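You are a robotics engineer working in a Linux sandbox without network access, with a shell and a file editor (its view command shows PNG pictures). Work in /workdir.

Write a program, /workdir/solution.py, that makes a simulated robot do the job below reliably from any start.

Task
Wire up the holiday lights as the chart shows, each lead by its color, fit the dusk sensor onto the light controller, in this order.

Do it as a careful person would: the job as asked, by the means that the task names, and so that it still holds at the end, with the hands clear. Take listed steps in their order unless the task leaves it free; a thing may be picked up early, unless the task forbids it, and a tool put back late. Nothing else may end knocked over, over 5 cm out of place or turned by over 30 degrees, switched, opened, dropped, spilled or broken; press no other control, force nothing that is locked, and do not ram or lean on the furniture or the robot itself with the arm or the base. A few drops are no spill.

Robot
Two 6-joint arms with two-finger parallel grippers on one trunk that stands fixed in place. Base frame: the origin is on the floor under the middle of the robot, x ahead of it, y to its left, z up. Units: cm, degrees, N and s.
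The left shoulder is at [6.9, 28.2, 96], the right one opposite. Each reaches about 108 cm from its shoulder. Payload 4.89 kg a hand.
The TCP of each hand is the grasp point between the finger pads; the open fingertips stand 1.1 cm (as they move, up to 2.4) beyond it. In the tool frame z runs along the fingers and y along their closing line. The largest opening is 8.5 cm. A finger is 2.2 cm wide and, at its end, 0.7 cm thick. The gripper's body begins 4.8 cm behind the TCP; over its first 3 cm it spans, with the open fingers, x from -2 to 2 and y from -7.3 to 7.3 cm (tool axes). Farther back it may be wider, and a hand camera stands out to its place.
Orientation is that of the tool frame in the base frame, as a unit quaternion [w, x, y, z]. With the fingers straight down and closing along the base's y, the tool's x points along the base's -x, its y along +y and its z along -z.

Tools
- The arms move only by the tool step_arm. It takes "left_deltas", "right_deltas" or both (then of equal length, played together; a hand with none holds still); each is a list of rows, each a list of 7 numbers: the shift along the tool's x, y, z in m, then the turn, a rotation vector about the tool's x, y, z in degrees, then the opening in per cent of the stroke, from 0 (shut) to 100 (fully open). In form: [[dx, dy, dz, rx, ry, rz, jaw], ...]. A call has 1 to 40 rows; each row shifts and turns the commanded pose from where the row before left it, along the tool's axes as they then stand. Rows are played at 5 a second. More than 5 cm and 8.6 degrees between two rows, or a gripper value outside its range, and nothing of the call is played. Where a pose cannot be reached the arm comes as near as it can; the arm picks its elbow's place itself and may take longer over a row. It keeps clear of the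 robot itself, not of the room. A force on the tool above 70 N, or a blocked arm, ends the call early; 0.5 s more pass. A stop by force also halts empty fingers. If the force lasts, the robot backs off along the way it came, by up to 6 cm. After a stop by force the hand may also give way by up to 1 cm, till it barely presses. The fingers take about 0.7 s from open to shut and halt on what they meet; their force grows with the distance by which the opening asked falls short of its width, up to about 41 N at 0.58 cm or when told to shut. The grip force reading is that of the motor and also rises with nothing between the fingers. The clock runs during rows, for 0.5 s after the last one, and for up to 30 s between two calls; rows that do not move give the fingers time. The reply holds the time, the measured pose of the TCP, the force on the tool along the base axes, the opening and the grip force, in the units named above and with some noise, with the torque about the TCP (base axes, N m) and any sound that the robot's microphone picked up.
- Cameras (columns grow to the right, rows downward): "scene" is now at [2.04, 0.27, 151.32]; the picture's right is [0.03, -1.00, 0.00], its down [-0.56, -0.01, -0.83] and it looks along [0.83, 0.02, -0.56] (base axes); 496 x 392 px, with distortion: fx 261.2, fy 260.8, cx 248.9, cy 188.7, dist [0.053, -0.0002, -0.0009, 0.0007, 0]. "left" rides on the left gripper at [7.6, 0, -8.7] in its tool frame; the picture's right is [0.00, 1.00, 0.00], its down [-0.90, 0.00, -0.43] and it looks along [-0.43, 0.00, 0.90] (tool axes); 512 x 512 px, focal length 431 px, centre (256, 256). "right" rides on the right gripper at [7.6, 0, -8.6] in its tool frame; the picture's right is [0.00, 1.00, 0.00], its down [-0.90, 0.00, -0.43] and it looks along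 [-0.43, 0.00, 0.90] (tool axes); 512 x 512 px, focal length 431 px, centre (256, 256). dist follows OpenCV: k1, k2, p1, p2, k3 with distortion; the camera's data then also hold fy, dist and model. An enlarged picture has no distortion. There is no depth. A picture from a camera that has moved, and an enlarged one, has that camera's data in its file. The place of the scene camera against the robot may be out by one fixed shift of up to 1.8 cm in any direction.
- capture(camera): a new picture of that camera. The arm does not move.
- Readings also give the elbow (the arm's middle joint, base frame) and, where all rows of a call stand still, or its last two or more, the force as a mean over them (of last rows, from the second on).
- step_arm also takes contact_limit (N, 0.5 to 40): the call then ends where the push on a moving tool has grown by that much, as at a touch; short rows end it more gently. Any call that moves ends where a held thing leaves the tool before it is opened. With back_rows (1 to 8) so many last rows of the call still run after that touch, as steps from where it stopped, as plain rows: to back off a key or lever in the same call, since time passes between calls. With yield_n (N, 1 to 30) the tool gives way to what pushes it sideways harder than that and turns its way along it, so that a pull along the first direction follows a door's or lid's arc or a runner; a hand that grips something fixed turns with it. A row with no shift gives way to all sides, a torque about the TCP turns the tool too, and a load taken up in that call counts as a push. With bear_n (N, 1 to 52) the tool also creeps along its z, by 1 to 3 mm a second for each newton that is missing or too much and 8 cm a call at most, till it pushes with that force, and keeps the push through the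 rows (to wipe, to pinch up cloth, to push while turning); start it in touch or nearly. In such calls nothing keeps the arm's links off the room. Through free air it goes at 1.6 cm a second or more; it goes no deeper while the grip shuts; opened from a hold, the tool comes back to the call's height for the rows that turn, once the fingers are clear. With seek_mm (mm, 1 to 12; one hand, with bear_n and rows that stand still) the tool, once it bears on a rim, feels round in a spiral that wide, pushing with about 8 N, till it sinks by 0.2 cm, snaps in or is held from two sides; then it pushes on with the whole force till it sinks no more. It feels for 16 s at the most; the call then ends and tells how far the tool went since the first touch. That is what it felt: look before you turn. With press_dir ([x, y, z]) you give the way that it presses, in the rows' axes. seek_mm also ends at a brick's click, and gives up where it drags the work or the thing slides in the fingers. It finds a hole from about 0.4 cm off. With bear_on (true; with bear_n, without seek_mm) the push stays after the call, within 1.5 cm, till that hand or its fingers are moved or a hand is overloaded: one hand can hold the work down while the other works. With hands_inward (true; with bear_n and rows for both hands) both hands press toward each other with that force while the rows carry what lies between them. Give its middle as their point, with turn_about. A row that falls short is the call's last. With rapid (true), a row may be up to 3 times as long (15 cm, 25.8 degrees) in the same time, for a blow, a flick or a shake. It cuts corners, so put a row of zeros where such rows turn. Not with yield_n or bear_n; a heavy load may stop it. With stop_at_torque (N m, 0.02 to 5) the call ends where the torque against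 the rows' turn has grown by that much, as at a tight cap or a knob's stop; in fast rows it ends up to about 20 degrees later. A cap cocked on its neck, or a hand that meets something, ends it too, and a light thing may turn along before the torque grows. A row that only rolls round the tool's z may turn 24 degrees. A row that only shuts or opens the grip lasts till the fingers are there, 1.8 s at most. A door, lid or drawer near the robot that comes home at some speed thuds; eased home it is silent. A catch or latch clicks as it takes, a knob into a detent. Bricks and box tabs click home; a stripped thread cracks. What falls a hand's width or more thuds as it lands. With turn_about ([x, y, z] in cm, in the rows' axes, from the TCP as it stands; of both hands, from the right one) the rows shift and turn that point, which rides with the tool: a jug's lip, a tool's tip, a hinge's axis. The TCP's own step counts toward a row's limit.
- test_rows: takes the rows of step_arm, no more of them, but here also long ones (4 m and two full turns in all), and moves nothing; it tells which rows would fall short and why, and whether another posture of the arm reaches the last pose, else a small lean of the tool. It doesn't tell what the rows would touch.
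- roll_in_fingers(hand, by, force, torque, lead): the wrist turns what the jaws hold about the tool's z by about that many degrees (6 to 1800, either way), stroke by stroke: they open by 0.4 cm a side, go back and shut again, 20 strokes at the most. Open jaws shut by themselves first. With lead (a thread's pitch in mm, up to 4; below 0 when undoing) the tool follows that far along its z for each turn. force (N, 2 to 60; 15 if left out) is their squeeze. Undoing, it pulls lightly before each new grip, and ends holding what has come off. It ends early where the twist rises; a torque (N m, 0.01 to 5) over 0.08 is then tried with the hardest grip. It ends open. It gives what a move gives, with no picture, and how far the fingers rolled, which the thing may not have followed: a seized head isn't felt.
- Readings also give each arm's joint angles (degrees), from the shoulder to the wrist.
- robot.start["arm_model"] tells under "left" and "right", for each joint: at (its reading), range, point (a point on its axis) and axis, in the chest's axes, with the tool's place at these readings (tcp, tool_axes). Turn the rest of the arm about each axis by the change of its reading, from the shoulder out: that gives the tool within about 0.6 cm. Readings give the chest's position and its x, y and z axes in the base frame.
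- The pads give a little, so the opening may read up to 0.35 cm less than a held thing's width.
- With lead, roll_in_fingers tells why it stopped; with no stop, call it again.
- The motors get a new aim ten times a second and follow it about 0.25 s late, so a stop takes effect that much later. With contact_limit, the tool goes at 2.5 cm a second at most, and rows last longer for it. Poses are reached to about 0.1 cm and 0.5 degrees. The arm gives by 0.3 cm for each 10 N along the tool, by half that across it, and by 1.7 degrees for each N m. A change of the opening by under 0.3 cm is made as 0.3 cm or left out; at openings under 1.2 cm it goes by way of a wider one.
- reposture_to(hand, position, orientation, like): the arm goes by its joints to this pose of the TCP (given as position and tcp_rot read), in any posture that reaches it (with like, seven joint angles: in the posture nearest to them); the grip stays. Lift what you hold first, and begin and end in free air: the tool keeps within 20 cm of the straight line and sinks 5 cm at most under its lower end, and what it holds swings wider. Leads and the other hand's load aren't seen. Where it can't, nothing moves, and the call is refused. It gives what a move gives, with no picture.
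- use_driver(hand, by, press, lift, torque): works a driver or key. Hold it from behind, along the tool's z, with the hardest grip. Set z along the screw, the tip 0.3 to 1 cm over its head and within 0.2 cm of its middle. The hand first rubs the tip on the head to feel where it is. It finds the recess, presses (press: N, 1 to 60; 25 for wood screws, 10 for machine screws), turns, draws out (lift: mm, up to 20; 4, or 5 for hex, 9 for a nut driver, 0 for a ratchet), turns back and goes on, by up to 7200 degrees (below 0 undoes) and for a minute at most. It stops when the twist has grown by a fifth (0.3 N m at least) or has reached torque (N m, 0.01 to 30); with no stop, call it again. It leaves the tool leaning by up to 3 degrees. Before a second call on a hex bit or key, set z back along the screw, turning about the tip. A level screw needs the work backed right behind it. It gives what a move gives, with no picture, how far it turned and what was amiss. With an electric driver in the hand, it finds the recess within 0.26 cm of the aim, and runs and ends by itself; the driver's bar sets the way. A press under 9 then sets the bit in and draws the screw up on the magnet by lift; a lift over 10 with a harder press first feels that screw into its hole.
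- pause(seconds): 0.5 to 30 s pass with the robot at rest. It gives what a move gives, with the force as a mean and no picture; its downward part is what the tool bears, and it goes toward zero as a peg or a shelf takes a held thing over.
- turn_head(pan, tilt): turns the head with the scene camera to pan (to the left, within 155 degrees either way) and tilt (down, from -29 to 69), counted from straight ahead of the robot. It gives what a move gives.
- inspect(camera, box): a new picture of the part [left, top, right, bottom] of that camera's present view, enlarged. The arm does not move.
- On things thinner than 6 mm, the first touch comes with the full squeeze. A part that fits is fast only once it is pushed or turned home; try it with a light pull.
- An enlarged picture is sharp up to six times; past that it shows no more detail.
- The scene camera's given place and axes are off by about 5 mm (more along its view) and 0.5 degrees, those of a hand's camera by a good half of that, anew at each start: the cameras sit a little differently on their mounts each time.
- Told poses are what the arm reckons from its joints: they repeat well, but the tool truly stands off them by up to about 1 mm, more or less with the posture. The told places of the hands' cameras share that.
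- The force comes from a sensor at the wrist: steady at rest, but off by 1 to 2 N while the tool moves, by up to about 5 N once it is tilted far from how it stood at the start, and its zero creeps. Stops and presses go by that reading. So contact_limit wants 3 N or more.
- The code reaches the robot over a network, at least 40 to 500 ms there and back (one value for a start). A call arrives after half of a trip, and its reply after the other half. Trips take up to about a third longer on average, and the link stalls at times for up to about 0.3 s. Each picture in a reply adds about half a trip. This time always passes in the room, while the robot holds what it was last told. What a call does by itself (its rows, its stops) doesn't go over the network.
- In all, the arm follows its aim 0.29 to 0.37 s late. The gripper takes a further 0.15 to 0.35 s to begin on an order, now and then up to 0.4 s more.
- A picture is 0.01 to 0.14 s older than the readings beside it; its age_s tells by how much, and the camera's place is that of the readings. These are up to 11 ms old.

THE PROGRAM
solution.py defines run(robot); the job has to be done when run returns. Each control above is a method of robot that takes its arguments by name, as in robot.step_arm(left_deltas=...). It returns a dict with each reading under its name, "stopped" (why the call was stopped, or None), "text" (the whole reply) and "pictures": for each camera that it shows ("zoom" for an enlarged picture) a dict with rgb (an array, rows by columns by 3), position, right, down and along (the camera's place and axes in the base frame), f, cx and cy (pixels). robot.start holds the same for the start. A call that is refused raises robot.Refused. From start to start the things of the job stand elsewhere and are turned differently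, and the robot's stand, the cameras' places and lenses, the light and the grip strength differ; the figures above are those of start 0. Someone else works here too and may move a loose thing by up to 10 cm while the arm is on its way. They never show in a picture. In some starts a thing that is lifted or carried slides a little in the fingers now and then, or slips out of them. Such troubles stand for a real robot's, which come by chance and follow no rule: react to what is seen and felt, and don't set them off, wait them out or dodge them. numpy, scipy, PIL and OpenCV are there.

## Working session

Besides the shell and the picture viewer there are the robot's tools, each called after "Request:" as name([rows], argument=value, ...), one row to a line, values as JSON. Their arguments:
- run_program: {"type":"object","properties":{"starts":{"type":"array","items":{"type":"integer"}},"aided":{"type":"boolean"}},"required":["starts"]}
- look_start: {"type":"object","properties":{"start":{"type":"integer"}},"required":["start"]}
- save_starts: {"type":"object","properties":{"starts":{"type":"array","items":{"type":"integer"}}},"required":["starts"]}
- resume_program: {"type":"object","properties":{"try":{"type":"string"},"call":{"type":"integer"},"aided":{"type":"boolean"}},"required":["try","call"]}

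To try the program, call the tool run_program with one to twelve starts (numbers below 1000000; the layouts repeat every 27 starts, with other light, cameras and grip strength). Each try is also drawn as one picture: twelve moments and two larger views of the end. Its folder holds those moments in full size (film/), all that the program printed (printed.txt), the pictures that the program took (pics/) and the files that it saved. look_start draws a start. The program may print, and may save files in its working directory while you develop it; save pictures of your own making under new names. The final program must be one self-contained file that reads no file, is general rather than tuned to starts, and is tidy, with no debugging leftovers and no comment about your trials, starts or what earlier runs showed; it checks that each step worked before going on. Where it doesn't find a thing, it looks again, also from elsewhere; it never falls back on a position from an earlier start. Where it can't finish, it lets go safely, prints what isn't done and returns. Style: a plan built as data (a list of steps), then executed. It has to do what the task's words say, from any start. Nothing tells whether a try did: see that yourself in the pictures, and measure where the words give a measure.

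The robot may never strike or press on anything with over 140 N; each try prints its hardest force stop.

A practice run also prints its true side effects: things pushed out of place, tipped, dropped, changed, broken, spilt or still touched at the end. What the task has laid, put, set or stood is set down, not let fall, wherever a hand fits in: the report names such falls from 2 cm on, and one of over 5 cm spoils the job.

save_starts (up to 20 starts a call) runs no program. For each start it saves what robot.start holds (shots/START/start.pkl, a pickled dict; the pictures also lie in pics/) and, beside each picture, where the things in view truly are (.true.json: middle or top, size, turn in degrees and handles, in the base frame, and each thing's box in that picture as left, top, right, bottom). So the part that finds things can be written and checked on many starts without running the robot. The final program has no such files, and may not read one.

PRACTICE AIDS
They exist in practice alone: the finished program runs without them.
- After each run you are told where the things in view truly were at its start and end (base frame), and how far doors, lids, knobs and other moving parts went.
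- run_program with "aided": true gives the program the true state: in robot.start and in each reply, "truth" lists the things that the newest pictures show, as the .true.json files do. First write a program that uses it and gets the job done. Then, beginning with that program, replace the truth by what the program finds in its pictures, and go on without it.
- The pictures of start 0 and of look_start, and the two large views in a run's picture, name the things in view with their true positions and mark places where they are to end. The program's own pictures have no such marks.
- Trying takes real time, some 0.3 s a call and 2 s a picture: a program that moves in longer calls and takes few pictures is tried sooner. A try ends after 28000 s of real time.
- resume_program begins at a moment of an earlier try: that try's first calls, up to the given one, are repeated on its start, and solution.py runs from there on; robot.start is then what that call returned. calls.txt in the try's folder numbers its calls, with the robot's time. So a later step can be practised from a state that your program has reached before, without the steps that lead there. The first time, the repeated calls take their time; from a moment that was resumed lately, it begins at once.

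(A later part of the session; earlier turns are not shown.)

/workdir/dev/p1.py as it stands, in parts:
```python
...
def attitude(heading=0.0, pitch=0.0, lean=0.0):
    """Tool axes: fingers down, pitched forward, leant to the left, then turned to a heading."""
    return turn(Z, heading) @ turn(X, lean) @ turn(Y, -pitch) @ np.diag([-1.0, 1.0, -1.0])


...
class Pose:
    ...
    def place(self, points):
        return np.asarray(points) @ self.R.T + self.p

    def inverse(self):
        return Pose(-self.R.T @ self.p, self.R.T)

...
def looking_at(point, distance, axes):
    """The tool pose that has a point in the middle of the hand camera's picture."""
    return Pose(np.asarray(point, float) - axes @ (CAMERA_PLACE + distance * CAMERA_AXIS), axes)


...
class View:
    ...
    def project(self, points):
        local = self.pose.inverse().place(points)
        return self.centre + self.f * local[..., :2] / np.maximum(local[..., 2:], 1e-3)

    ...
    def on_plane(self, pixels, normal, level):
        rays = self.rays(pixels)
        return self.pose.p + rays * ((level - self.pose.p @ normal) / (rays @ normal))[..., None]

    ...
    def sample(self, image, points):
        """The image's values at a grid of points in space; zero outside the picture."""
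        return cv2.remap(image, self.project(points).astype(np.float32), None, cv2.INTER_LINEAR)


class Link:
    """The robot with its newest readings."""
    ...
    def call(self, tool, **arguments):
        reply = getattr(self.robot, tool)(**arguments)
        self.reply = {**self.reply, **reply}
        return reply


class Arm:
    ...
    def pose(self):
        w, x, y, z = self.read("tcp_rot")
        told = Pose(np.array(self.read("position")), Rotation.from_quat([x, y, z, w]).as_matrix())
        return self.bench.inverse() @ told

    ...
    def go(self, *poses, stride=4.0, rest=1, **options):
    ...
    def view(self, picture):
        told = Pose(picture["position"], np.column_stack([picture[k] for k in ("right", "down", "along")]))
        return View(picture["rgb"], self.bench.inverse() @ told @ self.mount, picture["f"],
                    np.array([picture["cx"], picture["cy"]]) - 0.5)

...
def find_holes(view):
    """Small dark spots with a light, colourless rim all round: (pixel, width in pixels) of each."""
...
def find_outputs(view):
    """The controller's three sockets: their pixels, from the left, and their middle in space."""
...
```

Request:
run_program(starts=[11,18,25,2,12,19,22,23,14,16,20,9], aided=true)

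```text
start 11: the program ran to its end; ended at 53 s after 32 calls; force stops 0; side effects: none; picture: runs/009_start11/film.png
truly, at the start (base frame, cm): red lead middle [65.0, 3.0, 73.3]; red plug middle [77.1, 9.7, 73.7], turned -107.0 degrees; red plug middle [71.1, -9.4, 73.7], turned -107.0 degrees; white lead middle [67.0, 32.9, 73.3]; white plug middle [78.7, 40.4, 73.7], turned -104.0 degrees; white plug middle [74.0, 20.9, 73.7], turned -104.0 degrees; black lead middle [66.7, -20.2, 73.3]; black plug middle [78.6, -11.2, 73.7], turned -103.0 degrees; black plug middle [74.2, -30.7, 73.7], turned -103.0 degrees; light controller middle [88.0, 0.0, 77.2], turned -90.0 degrees
truly, at the end (base frame, cm): red lead middle [65.0, 3.0, 73.3]; red plug middle [77.1, 9.7, 73.7], turned -107.0 degrees; red plug middle [71.1, -9.4, 73.7], turned -107.0 degrees; white lead middle [67.0, 32.9, 73.3]; white plug middle [78.7, 40.4, 73.7], turned -104.0 degrees; white plug middle [74.0, 20.9, 73.7], turned -104.0 degrees; black lead middle [66.7, -20.2, 73.3]; black plug middle [78.6, -11.2, 73.7], turned -103.0 degrees; black plug middle [74.2, -30.7, 73.7], turned -103.0 degrees; light controller middle [88.0, 0.0, 77.2], turned -90.0 degrees
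5 [82.98, -0.01, 72.95, -0.11] 4 [82.98, -0.03, 72.95, -0.07] [] [5.1, 37.2, 0.0, 51.3, 88.5, 90.2, 5.2]

start 18: the program ran to its end; ended at 48 s after 34 calls; force stops 0; side effects: none; picture: runs/009_start18/film.png
truly, at the start (base frame, cm): red lead middle [67.7, -21.1, 73.3]; red plug middle [77.6, -11.4, 73.7], turned -92.0 degrees; red plug middle [76.9, -31.4, 73.7], turned -92.0 degrees; white lead middle [68.8, 11.6, 73.3]; white plug middle [78.0, 22.0, 73.7], turned -88.0 degrees; white plug middle [78.8, 2.0, 73.7], turned -88.0 degrees; black lead middle [72.2, -47.3, 73.3]; black plug middle [80.0, -35.8, 73.7], turned -81.0 degrees; black plug middle [83.3, -55.6, 73.7], turned -80.0 degrees; light controller middle [88.0, -20.0, 77.2], turned -90.0 degrees
truly, at the end (base frame, cm): red lead middle [67.7, -21.1, 73.3]; red plug middle [77.6, -11.4, 73.7], turned -92.0 degrees; red plug middle [76.9, -31.4, 73.7], turned -92.0 degrees; white lead middle [68.8, 11.6, 73.3]; white plug middle [78.0, 22.0, 73.7], turned -88.0 degrees; white plug middle [78.8, 2.0, 73.7], turned -88.0 degrees; black lead middle [72.2, -47.3, 73.3]; black plug middle [80.0, -35.8, 73.7], turned -81.0 degrees; black plug middle [83.3, -55.6, 73.7], turned -80.0 degrees; light controller middle [88.0, -20.0, 77.2], turned -90.0 degrees; dusk sensor middle [96.4, -36.9, 74.4], turned -13.0 degrees
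5 [82.97, -19.95, 72.97, 0.17] 4 [82.96, -19.9, 73.03, 0.07] [('dusk sensor', [96.4, -36.9, 74.4], [3.4, 3.4, 2.8], -13.0)] [-10.2, 32.7, 0.0, 58.5, 91.2, 90.3, -10.2]

start 25: the program ran to its end; ended at 42 s after 32 calls; force stops 0; side effects: none; picture: runs/009_start25/film.png
truly, at the start (base frame, cm): red lead middle [62.1, -3.5, 73.3]; red plug middle [71.1, 7.0, 73.7], turned -87.0 degrees; red plug middle [72.2, -13.0, 73.7], turned -87.0 degrees; white lead middle [67.4, 14.8, 73.3]; white plug middle [75.6, 26.0, 73.7], turned -83.0 degrees; white plug middle [78.2, 6.1, 73.7], turned -83.0 degrees; black lead middle [72.6, -32.9, 73.3]; black plug middle [78.3, -20.3, 73.7], turned -71.0 degrees; black plug middle [84.9, -39.3, 73.7], turned -71.0 degrees; light controller middle [88.0, 0.0, 77.2], turned -90.0 degrees
truly, at the end (base frame, cm): red lead middle [62.1, -3.5, 73.3]; red plug middle [71.1, 7.0, 73.7], turned -87.0 degrees; red plug middle [72.2, -13.0, 73.7], turned -87.0 degrees; white lead middle [67.4, 14.8, 73.3]; white plug middle [75.6, 26.0, 73.7], turned -83.0 degrees; black lead middle [72.6, -32.9, 73.3]; black plug middle [78.3, -20.3, 73.7], turned -71.0 degrees; black plug middle [84.9, -39.3, 73.7], turned -71.0 degrees; light controller middle [88.0, 0.0, 77.2], turned -90.0 degrees; dusk sensor middle [91.7, -35.4, 74.4], turned -122.0 degrees; wiring chart middle [115.9, -13.4, 86.3], turned -77.0 degrees
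5 [82.97, -0.03, 72.99, -0.0] 3 [82.97, -0.09, 73.0, -0.07] [('dusk sensor', [91.7, -35.4, 74.4], [3.4, 3.4, 2.8], -122.0), ('wiring chart', [115.9, -13.4, 86.3], [42.0, 19.3, 26.5], -77.0)] [5.2, 37.1, 0.0, 51.4, 88.6, 90.3, 5.3]

start 2: the program ran to its end; ended at 40 s after 32 calls; force stops 0; side effects: none; picture: runs/009_start2/film.png
truly, at the start (base frame, cm): red lead middle [66.8, -3.1, 73.3]; red plug middle [76.3, 7.0, 73.7], turned -90.0 degrees; red plug middle [76.4, -13.0, 73.7], turned -90.0 degrees; white lead middle [58.8, 20.1, 73.0]; white plug middle [63.2, 33.1, 73.7], turned -65.0 degrees; white plug middle [71.6, 15.0, 73.7], turned -65.0 degrees; black lead middle [65.3, -25.8, 73.3]; black plug middle [77.3, -19.0, 73.7], turned -107.0 degrees; black plug middle [71.6, -38.2, 73.7], turned -107.0 degrees; light controller middle [88.0, 0.0, 77.2], turned -90.0 degrees; dusk sensor middle [91.0, -34.5, 74.4], turned 161.0 degrees
truly, at the end (base frame, cm): red lead middle [66.8, -3.1, 73.3]; red plug middle [76.3, 7.0, 73.7], turned -90.0 degrees; red plug middle [76.4, -13.0, 73.7], turned -90.0 degrees; white lead middle [58.8, 20.1, 73.0]; white plug middle [63.2, 33.1, 73.7], turned -65.0 degrees; white plug middle [71.6, 15.0, 73.7], turned -65.0 degrees; black lead middle [65.3, -25.8, 73.3]; black plug middle [77.3, -19.0, 73.7], turned -107.0 degrees; black plug middle [71.6, -38.2, 73.7], turned -107.0 degrees; light controller middle [88.0, 0.0, 77.2], turned -90.0 degrees; dusk sensor middle [91.0, -34.5, 74.4], turned 161.0 degrees; wiring chart middle [113.3, -12.0, 86.3], turned -105.0 degrees
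4 [82.96, 0.02, 72.97, 0.23] 4 [82.98, -0.04, 73.05, 0.17] [('dusk sensor', [91.0, -34.5, 74.4], [3.4, 3.4, 2.8], 161.0), ('wiring chart', [113.3, -12.0, 86.3], [42.0, 19.3, 26.5], -105.0)] [5.1, 37.3, 0.0, 51.1, 88.6, 90.1, 5.1]

start 12: the program ran to its end; ended at 53 s after 32 calls; force stops 0; side effects: none; picture: runs/009_start12/film.png
truly, at the start (base frame, cm): red lead middle [73.1, 4.2, 73.3]; red plug middle [83.5, 13.4, 73.7], turned -95.0 degrees; red plug middle [81.8, -6.5, 73.7], turned -95.0 degrees; white lead middle [66.3, 37.4, 73.3]; white plug middle [77.9, 44.9, 73.7], turned -103.0 degrees; white plug middle [73.4, 25.5, 73.7], turned -103.0 degrees; black lead middle [69.8, -19.9, 73.3]; black plug middle [79.8, -10.4, 73.7], turned -93.0 degrees; black plug middle [78.9, -30.4, 73.7], turned -93.0 degrees; light controller middle [93.0, 5.0, 77.2], turned -90.0 degrees; dusk sensor middle [88.8, -37.2, 74.4], turned -114.0 degrees
truly, at the end (base frame, cm): red lead middle [73.1, 4.2, 73.3]; red plug middle [83.5, 13.4, 73.7], turned -95.0 degrees; red plug middle [81.8, -6.5, 73.7], turned -95.0 degrees; white lead middle [66.3, 37.4, 73.3]; white plug middle [77.9, 44.9, 73.7], turned -103.0 degrees; white plug middle [73.4, 25.5, 73.7], turned -103.0 degrees; black lead middle [69.8, -19.9, 73.3]; black plug middle [79.8, -10.4, 73.7], turned -93.0 degrees; black plug middle [78.9, -30.4, 73.7], turned -93.0 degrees; light controller middle [93.0, 5.0, 77.2], turned -90.0 degrees; dusk sensor middle [88.8, -37.2, 74.4], turned -114.0 degrees; wiring chart middle [120.1, -7.0, 86.3], turned -104.0 degrees
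4 [87.89, 5.02, 73.01, 0.09] 4 [87.97, 4.97, 72.94, -0.12] [('dusk sensor', [88.8, -37.2, 74.4], [3.4, 3.4, 2.8], -114.0), ('wiring chart', [120.1, -7.0, 86.3], [42.0, 19.3, 26.5], -104.0)] [8.4, 50.9, 0.0, 27.4, 77.9, 90.4, 8.7]

start 19: the program ran to its end; ended at 54 s after 32 calls; force stops 0; side effects: none; picture: runs/009_start19/film.png
truly, at the start (base frame, cm): red lead middle [62.3, -0.4, 73.3]; red plug middle [70.9, 10.6, 73.7], turned -84.0 degrees; red plug middle [72.9, -9.3, 73.7], turned -84.0 degrees; white lead middle [65.3, 16.9, 73.3]; white plug middle [68.9, 30.2, 73.7], turned -62.0 degrees; white plug middle [78.5, 12.7, 73.7], turned -62.0 degrees; black lead middle [63.6, -27.1, 73.3]; black plug middle [72.3, -16.4, 73.7], turned -85.0 degrees; black plug middle [74.0, -36.4, 73.7], turned -85.0 degrees; light controller middle [88.0, 0.0, 77.2], turned -90.0 degrees
truly, at the end (base frame, cm): red lead middle [62.3, -0.4, 73.3]; red plug middle [72.9, -9.3, 73.7], turned -84.0 degrees; white lead middle [65.3, 16.9, 73.3]; white plug middle [68.9, 30.2, 73.7], turned -62.0 degrees; white plug middle [78.5, 12.7, 73.7], turned -62.0 degrees; black lead middle [63.6, -27.1, 73.3]; black plug middle [72.3, -16.4, 73.7], turned -85.0 degrees; black plug middle [74.0, -36.4, 73.7], turned -85.0 degrees; light controller middle [88.0, 0.0, 77.2], turned -90.0 degrees; dusk sensor middle [93.2, -37.6, 74.4], turned 92.0 degrees
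4 [82.98, 0.02, 73.01, -0.07] 3 [82.89, 0.08, 73.03, -0.19] [('dusk sensor', [93.2, -37.6, 74.4], [3.4, 3.4, 2.8], 92.0)] [5.1, 37.1, 0.0, 51.4, 88.4, 89.8, 5.3]

start 22: the program ran to its end; ended at 49 s after 32 calls; force stops 0; side effects: none; picture: runs/009_start22/film.png
truly, at the start (base frame, cm): red lead middle [64.3, 10.0, 73.4]; red plug middle [67.4, 23.5, 73.7], turned -60.0 degrees; red plug middle [77.4, 6.2, 73.7], turned -59.0 degrees; white lead middle [65.0, 32.7, 73.7]; white plug middle [75.0, 42.3, 73.7], turned -93.0 degrees; white plug middle [73.8, 22.3, 73.7], turned -93.0 degrees; black lead middle [66.3, -8.6, 73.4]; black plug middle [77.5, -1.0, 73.8], turned -104.0 degrees; black plug middle [73.6, -20.2, 73.7], turned -101.0 degrees; light controller middle [88.0, 10.0, 77.2], turned -90.0 degrees; dusk sensor middle [86.2, -29.0, 74.4], turned 174.0 degrees
truly, at the end (base frame, cm): red lead middle [64.3, 10.0, 73.4]; red plug middle [67.4, 23.5, 73.7], turned -60.0 degrees; red plug middle [77.4, 6.2, 73.7], turned -59.0 degrees; white lead middle [65.0, 32.7, 73.7]; white plug middle [75.0, 42.3, 73.7], turned -93.0 degrees; white plug middle [73.8, 22.3, 73.7], turned -93.0 degrees; black lead middle [66.3, -8.6, 73.4]; black plug middle [77.5, -1.0, 73.8], turned -104.0 degrees; black plug middle [73.6, -20.2, 73.7], turned -101.0 degrees; light controller middle [88.0, 10.0, 77.2], turned -90.0 degrees; dusk sensor middle [86.2, -29.0, 74.4], turned 174.0 degrees; wiring chart middle [111.2, 0.4, 86.3], turned -88.0 degrees
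4 [82.99, 9.92, 72.95, -0.16] 4 [82.87, 10.0, 72.95, 0.02] [('dusk sensor', [86.2, -29.0, 74.4], [3.4, 3.4, 2.8], 174.0), ('wiring chart', [111.2, 0.4, 86.3], [42.0, 19.3, 26.5], -88.0)] [12.7, 42.8, 0.0, 41.9, 84.9, 90.2, 12.6]

start 23: the program ran to its end; ended at 48 s after 32 calls; force stops 0; side effects: none; picture: runs/009_start23/film.png
truly, at the start (base frame, cm): red lead middle [63.5, 9.1, 73.3]; red plug middle [76.9, 12.4, 73.7], turned -123.0 degrees; red plug middle [66.1, -4.4, 73.7], turned -123.0 degrees; white lead middle [58.0, 17.3, 73.1]; white plug middle [68.6, 26.2, 73.7], turned -96.0 degrees; white plug middle [66.4, 6.3, 73.7], turned -97.0 degrees; black lead middle [60.4, -12.0, 73.2]; black plug middle [73.5, -7.3, 73.7], turned -117.0 degrees; black plug middle [64.5, -25.2, 73.7], turned -117.0 degrees; light controller middle [88.0, 0.0, 77.2], turned -90.0 degrees; dusk sensor middle [82.1, -31.7, 74.4], turned 127.0 degrees
truly, at the end (base frame, cm): red lead middle [63.5, 9.1, 73.3]; white lead middle [58.0, 17.3, 73.1]; white plug middle [68.6, 26.2, 73.7], turned -96.0 degrees; black lead middle [60.4, -12.0, 73.2]; black plug middle [73.5, -7.3, 73.7], turned -117.0 degrees; light controller middle [88.0, 0.0, 77.2], turned -90.0 degrees; dusk sensor middle [82.1, -31.7, 74.4], turned 127.0 degrees
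5 [82.99, -0.05, 73.07, -0.0] 4 [82.97, -0.04, 73.03, 0.12] [('dusk sensor', [82.1, -31.7, 74.4], [3.4, 3.4, 2.8], 127.0)] [5.2, 37.1, 0.0, 51.5, 88.7, 90.2, 4.9]

start 14: the program ran to its end; ended at 47 s after 32 calls; force stops 0; side effects: none; picture: runs/009_start14/film.png
truly, at the start (base frame, cm): red lead middle [63.9, -7.6, 73.3]; red plug middle [77.2, -3.8, 73.7], turned -120.0 degrees; red plug middle [67.1, -21.1, 73.7], turned -120.0 degrees; white lead middle [60.8, 18.5, 73.2]; white plug middle [71.6, 27.2, 73.7], turned -97.0 degrees; white plug middle [69.0, 7.3, 73.7], turned -97.0 degrees; black lead middle [62.3, -38.4, 73.3]; black plug middle [70.6, -27.4, 73.7], turned -83.0 degrees; black plug middle [72.9, -47.3, 73.7], turned -83.0 degrees; light controller middle [88.0, -10.0, 77.2], turned -90.0 degrees
truly, at the end (base frame, cm): red lead middle [63.9, -7.6, 73.3]; red plug middle [77.2, -3.8, 73.7], turned -120.0 degrees; red plug middle [67.1, -21.1, 73.7], turned -120.0 degrees; white lead middle [60.8, 18.5, 73.2]; white plug middle [71.6, 27.2, 73.7], turned -97.0 degrees; white plug middle [69.0, 7.3, 73.7], turned -97.0 degrees; black lead middle [62.3, -38.4, 73.3]; black plug middle [70.6, -27.4, 73.7], turned -83.0 degrees; black plug middle [72.9, -47.3, 73.7], turned -83.0 degrees; light controller middle [88.0, -10.0, 77.2], turned -90.0 degrees; dusk sensor middle [94.4, -52.5, 74.4], turned -63.0 degrees
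5 [82.95, -9.96, 72.94, 0.11] 3 [83.02, -9.89, 73.11, 0.09] [('dusk sensor', [94.4, -52.5, 74.4], [3.4, 3.4, 2.8], -63.0)] [-2.6, 34.2, 0.0, 55.9, 89.8, 89.9, -2.5]

start 16: the program ran to its end; ended at 43 s after 32 calls; force stops 0; side effects: none; picture: runs/009_start16/film.png
truly, at the start (base frame, cm): red lead middle [62.6, -3.8, 73.3]; red plug middle [71.4, 6.9, 73.7], turned -86.0 degrees; red plug middle [72.9, -13.0, 73.7], turned -86.0 degrees; white lead middle [63.7, 26.9, 73.3]; white plug middle [72.8, 37.3, 73.7], turned -88.0 degrees; white plug middle [73.7, 17.3, 73.7], turned -87.0 degrees; black lead middle [64.7, -21.8, 73.3]; black plug middle [79.0, -17.5, 73.7], turned -123.0 degrees; black plug middle [68.1, -34.2, 73.7], turned -123.0 degrees; light controller middle [88.0, 0.0, 77.2], turned -90.0 degrees; dusk sensor middle [75.6, -24.4, 74.4], turned -155.0 degrees
truly, at the end (base frame, cm): red lead middle [62.6, -3.8, 73.3]; red plug middle [71.4, 6.9, 73.7], turned -86.0 degrees; red plug middle [72.9, -13.0, 73.7], turned -86.0 degrees; white lead middle [63.7, 26.9, 73.3]; white plug middle [72.8, 37.3, 73.7], turned -88.0 degrees; white plug middle [73.7, 17.3, 73.7], turned -87.0 degrees; black lead middle [64.7, -21.8, 73.3]; black plug middle [79.0, -17.5, 73.7], turned -123.0 degrees; black plug middle [68.1, -34.2, 73.7], turned -123.0 degrees; light controller middle [88.0, 0.0, 77.2], turned -90.0 degrees; dusk sensor middle [75.6, -24.4, 74.4], turned -155.0 degrees
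5 [82.9, 0.05, 72.91, 0.02] 4 [82.9, 0.03, 72.93, -0.03] [('dusk sensor', [75.6, -24.4, 74.4], [3.4, 3.4, 2.8], -155.0)] [4.9, 36.9, 0.0, 51.7, 88.5, 89.7, 5.0]

start 20: the program ran to its end; ended at 51 s after 32 calls; force stops 0; side effects: none; picture: runs/009_start20/film.png
truly, at the start (base frame, cm): red lead middle [72.3, 11.7, 73.3]; red plug middle [85.0, 17.3, 73.7], turned -113.0 degrees; red plug middle [77.3, -1.2, 73.7], turned -113.0 degrees; white lead middle [71.0, 34.0, 73.3]; white plug middle [78.6, 45.5, 73.7], turned -80.0 degrees; white plug middle [82.2, 25.8, 73.7], turned -80.0 degrees; black lead middle [68.1, -23.4, 73.3]; black plug middle [74.1, -10.9, 73.7], turned -72.0 degrees; black plug middle [80.2, -29.9, 73.7], turned -72.0 degrees; light controller middle [93.0, 5.0, 77.2], turned -90.0 degrees
truly, at the end (base frame, cm): red lead middle [72.3, 11.7, 73.3]; red plug middle [85.0, 17.3, 73.7], turned -113.0 degrees; red plug middle [77.3, -1.2, 73.7], turned -113.0 degrees; white lead middle [71.0, 34.0, 73.3]; white plug middle [78.6, 45.5, 73.7], turned -80.0 degrees; white plug middle [82.2, 25.8, 73.7], turned -80.0 degrees; black lead middle [68.1, -23.4, 73.3]; black plug middle [74.1, -10.9, 73.7], turned -72.0 degrees; black plug middle [80.2, -29.9, 73.7], turned -72.0 degrees; light controller middle [93.0, 5.0, 77.2], turned -90.0 degrees; dusk sensor middle [103.4, -34.9, 74.4], turned 119.0 degrees
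5 [87.98, 4.99, 73.02, 0.01] 4 [87.92, 5.01, 72.9, 0.11] [('dusk sensor', [103.4, -34.9, 74.4], [3.4, 3.4, 2.8], 119.0)] [8.4, 50.4, 0.0, 28.5, 78.9, 90.5, 8.7]

start 9: the program ran to its end; ended at 49 s after 32 calls; force stops 0; side effects: none; picture: runs/009_start9/film.png
truly, at the start (base frame, cm): red lead middle [66.4, 9.0, 73.3]; red plug middle [78.4, 15.8, 73.7], turned -107.0 degrees; red plug middle [72.6, -3.3, 73.7], turned -107.0 degrees; white lead middle [64.3, 18.8, 73.4]; white plug middle [72.6, 29.9, 73.7], turned -83.0 degrees; white plug middle [75.1, 10.0, 73.7], turned -84.0 degrees; black lead middle [66.2, -24.3, 73.3]; black plug middle [73.0, -12.3, 73.7], turned -76.0 degrees; black plug middle [77.9, -31.7, 73.7], turned -76.0 degrees; light controller middle [88.0, 5.0, 77.2], turned -90.0 degrees; dusk sensor middle [93.9, -28.6, 74.4], turned -171.0 degrees
truly, at the end (base frame, cm): red lead middle [66.4, 9.0, 73.3]; red plug middle [78.4, 15.8, 73.7], turned -107.0 degrees; red plug middle [72.6, -3.3, 73.7], turned -107.0 degrees; white lead middle [64.3, 18.8, 73.4]; white plug middle [72.6, 29.9, 73.7], turned -83.0 degrees; white plug middle [75.1, 10.0, 73.7], turned -84.0 degrees; black lead middle [66.2, -24.3, 73.3]; black plug middle [73.0, -12.3, 73.7], turned -76.0 degrees; black plug middle [77.9, -31.7, 73.7], turned -76.0 degrees; light controller middle [88.0, 5.0, 77.2], turned -90.0 degrees; dusk sensor middle [93.9, -28.6, 74.4], turned -171.0 degrees
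5 [83.0, 5.0, 73.0, -0.03] 4 [83.0, 4.95, 73.04, -0.2] [('dusk sensor', [93.9, -28.6, 74.4], [3.4, 3.4, 2.8], -171.0)] [8.8, 39.6, 0.0, 47.2, 86.8, 90.1, 8.7]
```

```bash
cd /workdir; cat > dev/sv.py <<'E'
import pickle,glob,sys,numpy as np,cv2
np.set_printoptions(precision=2,suppress=True,linewidth=160)
def surveys(M):
    for f in sorted(glob.glob('/workdir/runs/*/survey.pkl')):
        d=pickle.load(open(f,'rb')); out={}
        for k,v in d.items():
            if '_' not in k: continue
            mount,bench=[M.Pose(*q) for q in d[k.split('_')[0]]]; p=v[0]
            told=M.Pose(p['position'],np.column_stack([p[q] for q in('right','down','along')]))
            w=M.View(p['rgb'],bench.inverse()@told@mount,p['f'],np.array([p['cx'],p['cy']])-.5)
            w.truth=[dict(t,c=bench.inverse().place(np.array(t['centre']))) for t in v[1]]; w.bench=bench; out[k]=w
        yield f.split('/')[-2].split('start')[1],out
def grid(ims,cols,name):
    while len(ims)%cols: ims.append(ims[0]*0)
    cv2.imwrite(f'/workdir/pics/{name}.png',np.vstack([np.hstack(ims[i:i+cols]) for i in range(0,len(ims),cols)])[...,::-1])
E
cat > /tmp/t.py <<'E'
import sys; sys.path.insert(0,'/workdir/dev')
from sv import *; import p1 as M
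ims=[]
for s,d in surveys(M):
    for k,v in d.items():
        if 'cal' in k and not M.find_outputs(v):
            im=v.rgb.copy()
            for p,w in M.find_holes(v): cv2.circle(im,tuple(p.round().astype(int)),2,(255,0,0),-1)
            im=im[170:340,90:420].copy(); cv2.putText(im,s+k,(5,15),0,0.5,(255,255,0),1); ims.append(im)
    if s=='11':
        v=d['right_back']; r=v.rgb.astype(int); m=np.argwhere(r[...,2]>1.6*r[...,0]+20); print('sensor',v.on_plane(m.mean(0)[::-1],M.Z,1.3))
        ims.append(cv2.resize(v.rgb[248:][::-1,::-1],(330,170)))
grid(ims,4,'a')
E
python /tmp/t.py
```

```text
sensor [ 26.21 -40.73   1.3 ]
```

View /workdir/pics/a.png

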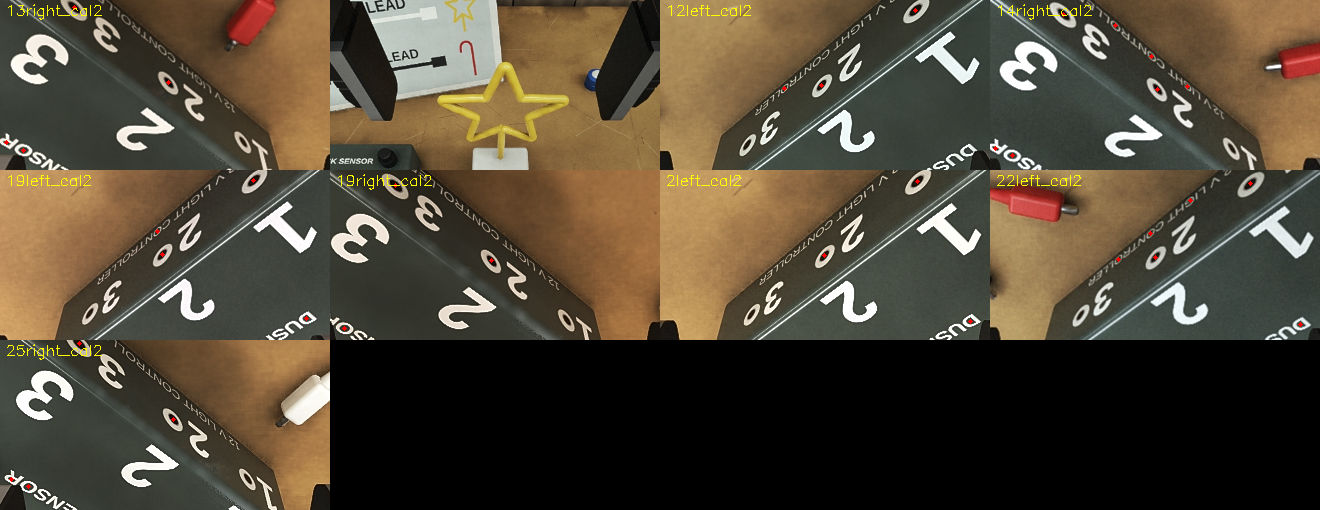

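```bash
cd /workdir; cat > /tmp/t.py <<'E'
import sys; sys.path.insert(0,'/workdir/dev')
from sv import *; import p1 as M
def ch(rgb):
    l=np.log(rgb.astype(np.float32)+4); return np.stack([l[...,0]-l[...,1],l[...,2]-l[...,1],l[...,1]],-1)
st={}; holes=[]; ims=[]
for s,d in surveys(M):
    row=[]
    for k,v in d.items():
        if 'over' in k or 'cal0' in k:
            c=ch(cv2.GaussianBlur(v.rgb,(0,0),0.8))
            P=v.on_plane(np.dstack(np.meshgrid(np.arange(512),np.arange(512))),M.Z,0); m=(P[...,0]>-22)&(P[...,0]<-1); m[330:]=0
            t=np.median(c[m],0); row.append(t[:2])
            st.setdefault('table',[]).extend((c[m]-t)[::200])
            for o in v.truth:
                if 'plug' in o['name']:
                    u=v.project(o['c']+[0,0,.4]).round().astype(int)
                    if 3<u[0]<508 and 3<u[1]<330: st.setdefault(o['name'],[]).append(c[u[1],u[0]]-t)
        if 'over' in k:
            for p,w in M.find_holes(v):
                P=v.on_plane(p,M.X,0)
                if abs(P[2]-3.8)<.6 and abs(P[1])>12: holes.append(P)
    if s in('18','14','2'): print(s,np.array(row).T)
for k,v in st.items(): print(k,len(v),np.percentile(np.array(v),[0,3,50,97,100] if k!='table' else [2,10,50,90,96],axis=0).T.tolist().__repr__()[:0],np.percentile(np.array(v),[0,3,50,97,100] if k!='table' else [2,10,50,90,96],axis=0).T.ravel())
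holes=np.array(holes)
for y in(-23,20.5,33.8):
    h=holes[abs(holes[:,1]-y)<2]; print(len(h),h.mean(0),h.std(0))
S=dict(surveys(M))
def rect(v,x,y0,y1,z0,z1,k):
    y,z=np.meshgrid(np.arange(y0,y1,-1/k),np.arange(z1,z0,-1/k)); im=v.sample(v.rgb,np.dstack([y*0+x,y,z]))
    for a in range(int(y1)//2*2,int(y0),2): cv2.putText(im,str(a),(int((y0-a)*k),im.shape[0]-3),0,.35,(0,255,255)); im[::4,min(int((y0-a)*k),im.shape[1]-1)]=(0,255,255)
    for a in range(z0+2,z1,2): cv2.putText(im,str(a),(0,int((z1-a)*k)),0,.35,(0,255,255)); im[int((z1-a)*k),::4]=(0,255,255)
    return im
grid([rect(S['13']['right_back'],x,-13,-33,0,30,20) for x in (4,5,6)]+[rect(S['13']['left_chart'],5,-3,-23,0,30,20)],4,'a')
E
python /tmp/t.py
```

```text
14 [[ 0.28  0.25  0.28  0.27  0.23  0.21]
 [-0.5  -0.5  -0.5  -0.41 -0.44 -0.44]]
18 [[ 0.31  0.29  0.31  0.19  0.15  0.14]
 [-0.47 -0.47 -0.47 -0.4  -0.42 -0.42]]
2 [[ 0.3   0.27  0.31  0.3   0.24  0.22]
 [-0.5  -0.51 -0.5  -0.47 -0.5  -0.5 ]]
table 44325  [-0.09 -0.04  0.    0.04  0.06 -0.04 -0.02  0.    0.04  0.13 -0.82 -0.26  0.    0.16  0.22]
red plug 72  [ 0.77  0.8   1.01  1.1   1.14  0.3   0.32  0.35  0.4   0.41 -1.01 -0.99 -0.82 -0.5  -0.46]
white plug 48  [-0.34 -0.31 -0.28 -0.22 -0.21  0.43  0.44  0.46  0.49  0.5   0.48  0.51  0.67  0.82  0.83]
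black plug 46  [-0.3  -0.28 -0.22 -0.17 -0.17  0.43  0.43  0.46  0.5   0.53 -1.32 -1.32 -1.18 -0.83 -0.81]
15 [ -0.   -23.01   3.8 ] [0.   0.04 0.09]
14 [ 0.   20.5   3.79] [0.   0.02 0.03]
19 [ 0.  33.5  3.8] [0.   0.03 0.05]
```

View /workdir/pics/a.png

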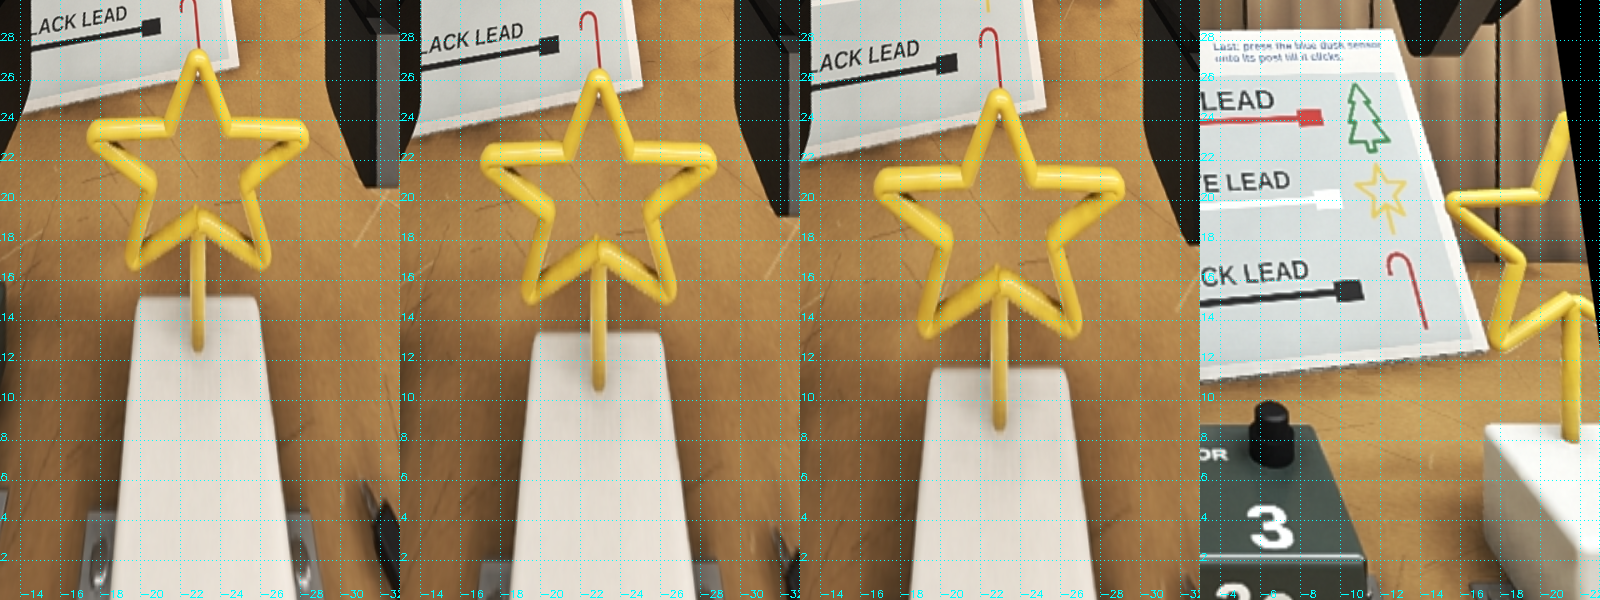

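```bash
cd /workdir; cat > dev/e5.py <<'E'
import pickle
def run(robot):
    link=Link(robot); L,R=Arm(link,'left'),Arm(link,'right'); out=[]
    R.opening=3.5
    for hd,op,d,z in ((0,3.5,32,9),(-90,3.5,32,9),(-90,6,32,9),(0,6,45,18)):
        R.opening=op
        R.go(Pose(np.array([60.,-10,95]),attitude(hd,0)),rest=3)
        L.go(looking_at([60-(6 if d>40 else 2),-10,95+z+3],d,attitude(-75,64.5)),rest=3)
        out.append((L.link.call('capture',camera='left')['pictures']['left'],R.pose.p,R.pose.R))
    pickle.dump(out,open('hand.pkl','wb'))
E
cat dev/p1.py dev/e5.py > solution.py
cat > /tmp/t.py <<'E'
import sys; sys.path.insert(0,'/workdir/dev')
from sv import *; import p1 as M
S=dict(surveys(M)); ims=[]
a=np.radians(np.arange(0,360,10))
for s,k in [('9','left_cal0'),('9','left_cal2'),('9','left_cal3'),('9','right_cal2'),('9','right_back'),('20','left_cal0'),('20','left_cal2'),('25','left_cal2'),('23','right_cal2'),('23','right_cal0')]:
    v=S[s][k]; c=v.project(np.array([7,-7,7.2])).round().astype(int); K=4;r=38
    im=cv2.resize(cv2.getRectSubPix(v.rgb,(2*r+1,2*r+1),tuple(map(float,c))),None,fx=K,fy=K,interpolation=cv2.INTER_CUBIC); im=(255*(im/255)**.5).astype(np.uint8)
    for z,rad in((8.4,.9),(7.3,1.25),(6,1.25)):
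        for p in v.project(np.c_[7+rad*np.cos(a),-7+rad*np.sin(a),a*0+z]): cv2.circle(im,tuple(((p-c+r+.5)*K).astype(int)),1,(255,0,0),-1)
    ims.append(im[::-1,::-1])
grid(ims,5,'a')
E
python /tmp/t.py
```

```text
(no output)
```

Request:
run_program(starts=[9], aided=true)

```text
start 9: the program ran to its end; ended at 23 s after 12 calls; force stops 0; side effects: none; picture: runs/010_start9/film.png
truly, at the start (base frame, cm): red lead middle [66.4, 9.0, 73.3]; red plug middle [78.4, 15.8, 73.7], turned -107.0 degrees; red plug middle [72.6, -3.3, 73.7], turned -107.0 degrees; white lead middle [64.3, 18.8, 73.4]; white plug middle [72.6, 29.9, 73.7], turned -83.0 degrees; white plug middle [75.1, 10.0, 73.7], turned -84.0 degrees; black lead middle [66.2, -24.3, 73.3]; black plug middle [73.0, -12.3, 73.7], turned -76.0 degrees; black plug middle [77.9, -31.7, 73.7], turned -76.0 degrees; light controller middle [88.0, 5.0, 77.2], turned -90.0 degrees; dusk sensor middle [93.9, -28.6, 74.4], turned -171.0 degrees
truly, at the end (base frame, cm): red lead middle [66.4, 9.0, 73.3]; red plug middle [78.4, 15.8, 73.7], turned -107.0 degrees; red plug middle [72.6, -3.3, 73.7], turned -107.0 degrees; white lead middle [64.3, 18.8, 73.4]; white plug middle [72.6, 29.9, 73.7], turned -83.0 degrees; white plug middle [75.1, 10.0, 73.7], turned -84.0 degrees; black lead middle [66.2, -24.3, 73.3]; black plug middle [73.0, -12.3, 73.7], turned -76.0 degrees; black plug middle [77.9, -31.7, 73.7], turned -76.0 degrees; light controller middle [88.0, 5.0, 77.2], turned -90.0 degrees; dusk sensor middle [93.9, -28.6, 74.4], turned -171.0 degrees
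```

```bash
cd /workdir; cat > /tmp/t.py <<'E'
import sys; sys.path.insert(0,'/workdir/dev')
from sv import *; import p1 as M
A=M.Arm(None,'left'); A.mount=M.Pose(*pickle.load(open('runs/009_start9/survey.pkl','rb'))['left'][0])
ims=[]
for i,(pic,p,R) in enumerate(pickle.load(open(glob.glob('runs/*/hand.pkl')[-1],'rb'))):
    v=A.view(pic); k=16; ax=0 if i in(0,3) else 1; y0,y1=(20,-8) if ax==0 else (14,-14); z0,z1=-4,32
    y,z=np.meshgrid(np.arange(y0,y1,-1/k),np.arange(z1,z0,-1/k)); im=v.sample(v.rgb,p+y[...,None]*R[:,ax]-z[...,None]*R[:,2]); im=(255*(im/255)**.7).astype(np.uint8)
    for a in range(y1+2,y0,2): cv2.putText(im,str(a),(int((y0-a)*k),im.shape[0]-3),0,.35,(0,255,255)); im[::4,int((y0-a)*k)]=(0,255,255)
    for a in range(z0+2,z1,2): cv2.putText(im,str(a),(0,int((z1-a)*k)),0,.35,(0,255,255)); im[int((z1-a)*k),::4]=(0,255,255)
    ims.append(im)
grid(ims,4,'b')
E
python /tmp/t.py
```

```text
(no output)
```

View /workdir/pics/a.png

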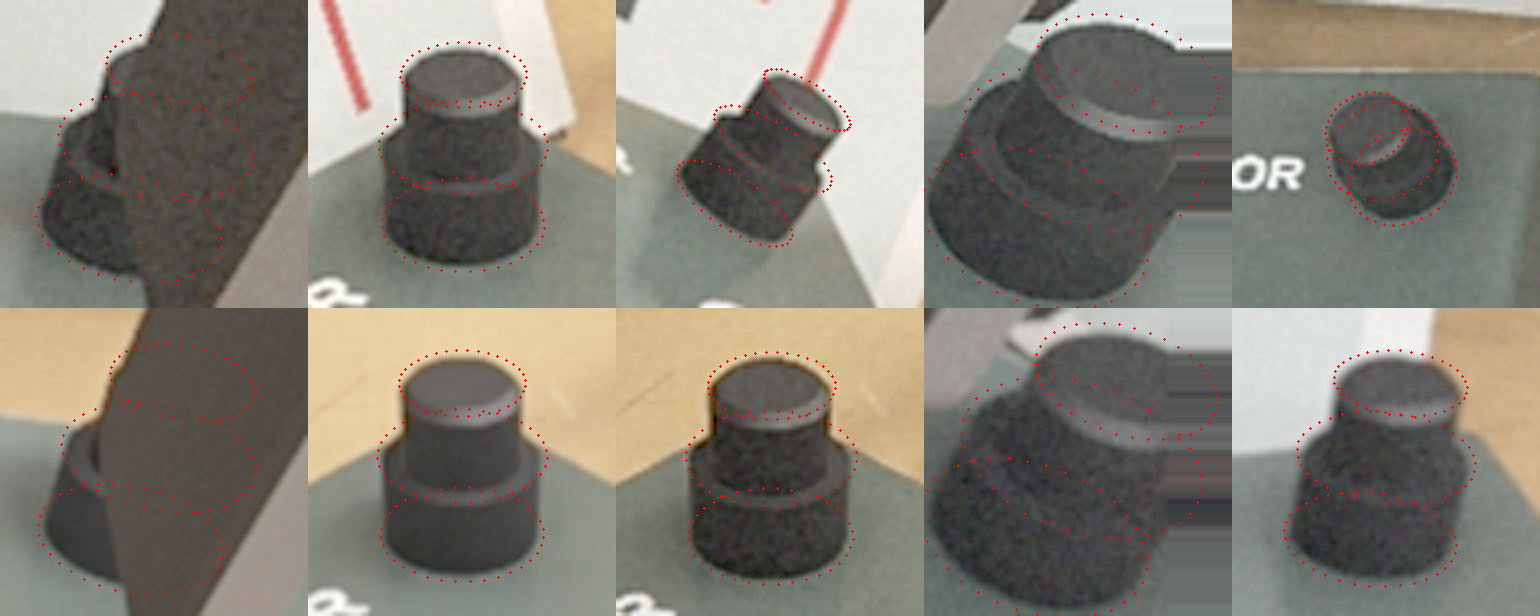

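View /workdir/pics/b.png

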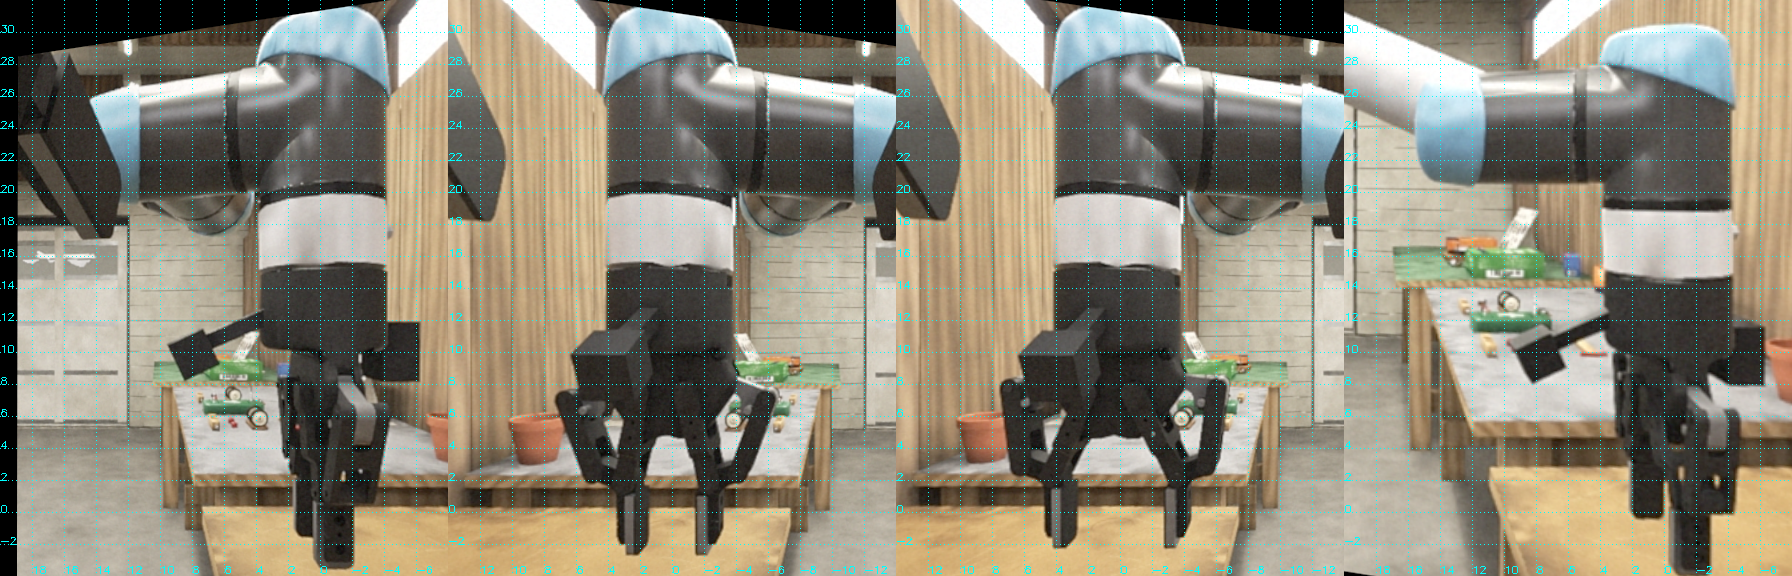

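```bash
cd /workdir; sed -i 's/((0,3.5,32,9),(-90,3.5,32,9),(-90,6,32,9),(0,6,45,18))/((15,5,38,3),(105,5,38,3),(-75,5,38,3),(-160,5,38,3))/' dev/e5.py; cat dev/p1.py dev/e5.py > solution.py; sed -i "s/glob.glob('runs\/\*\/hand.pkl')\[-1\]/sorted(glob.glob('runs\/*\/hand.pkl'))[-1]/; s/z0,z1=-4,32/z0,z1=-4,18/; s/(20,-8)/(14,-14)/" /tmp/t.py
```

```text
(no output)
```

Request:
run_program(starts=[9], aided=true)

```text
start 9: the program ran to its end; ended at 26 s after 12 calls; force stops 0; side effects: none; picture: runs/011_start9/film.png
truly, at the start (base frame, cm): red lead middle [66.4, 9.0, 73.3]; red plug middle [78.4, 15.8, 73.7], turned -107.0 degrees; red plug middle [72.6, -3.3, 73.7], turned -107.0 degrees; white lead middle [64.3, 18.8, 73.4]; white plug middle [72.6, 29.9, 73.7], turned -83.0 degrees; white plug middle [75.1, 10.0, 73.7], turned -84.0 degrees; black lead middle [66.2, -24.3, 73.3]; black plug middle [73.0, -12.3, 73.7], turned -76.0 degrees; black plug middle [77.9, -31.7, 73.7], turned -76.0 degrees; light controller middle [88.0, 5.0, 77.2], turned -90.0 degrees; dusk sensor middle [93.9, -28.6, 74.4], turned -171.0 degrees
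truly, at the end (base frame, cm): red lead middle [66.4, 9.0, 73.3]; red plug middle [78.4, 15.8, 73.7], turned -107.0 degrees; red plug middle [72.6, -3.3, 73.7], turned -107.0 degrees; white lead middle [64.3, 18.8, 73.4]; white plug middle [72.6, 29.9, 73.7], turned -83.0 degrees; white plug middle [75.1, 10.0, 73.7], turned -84.0 degrees; black lead middle [66.2, -24.3, 73.3]; black plug middle [73.0, -12.3, 73.7], turned -76.0 degrees; black plug middle [77.9, -31.7, 73.7], turned -76.0 degrees; light controller middle [88.0, 5.0, 77.2], turned -90.0 degrees; dusk sensor middle [93.9, -28.6, 74.4], turned -171.0 degrees
```

```bash
cd /workdir; python /tmp/t.py
```

```text
(no output)
```

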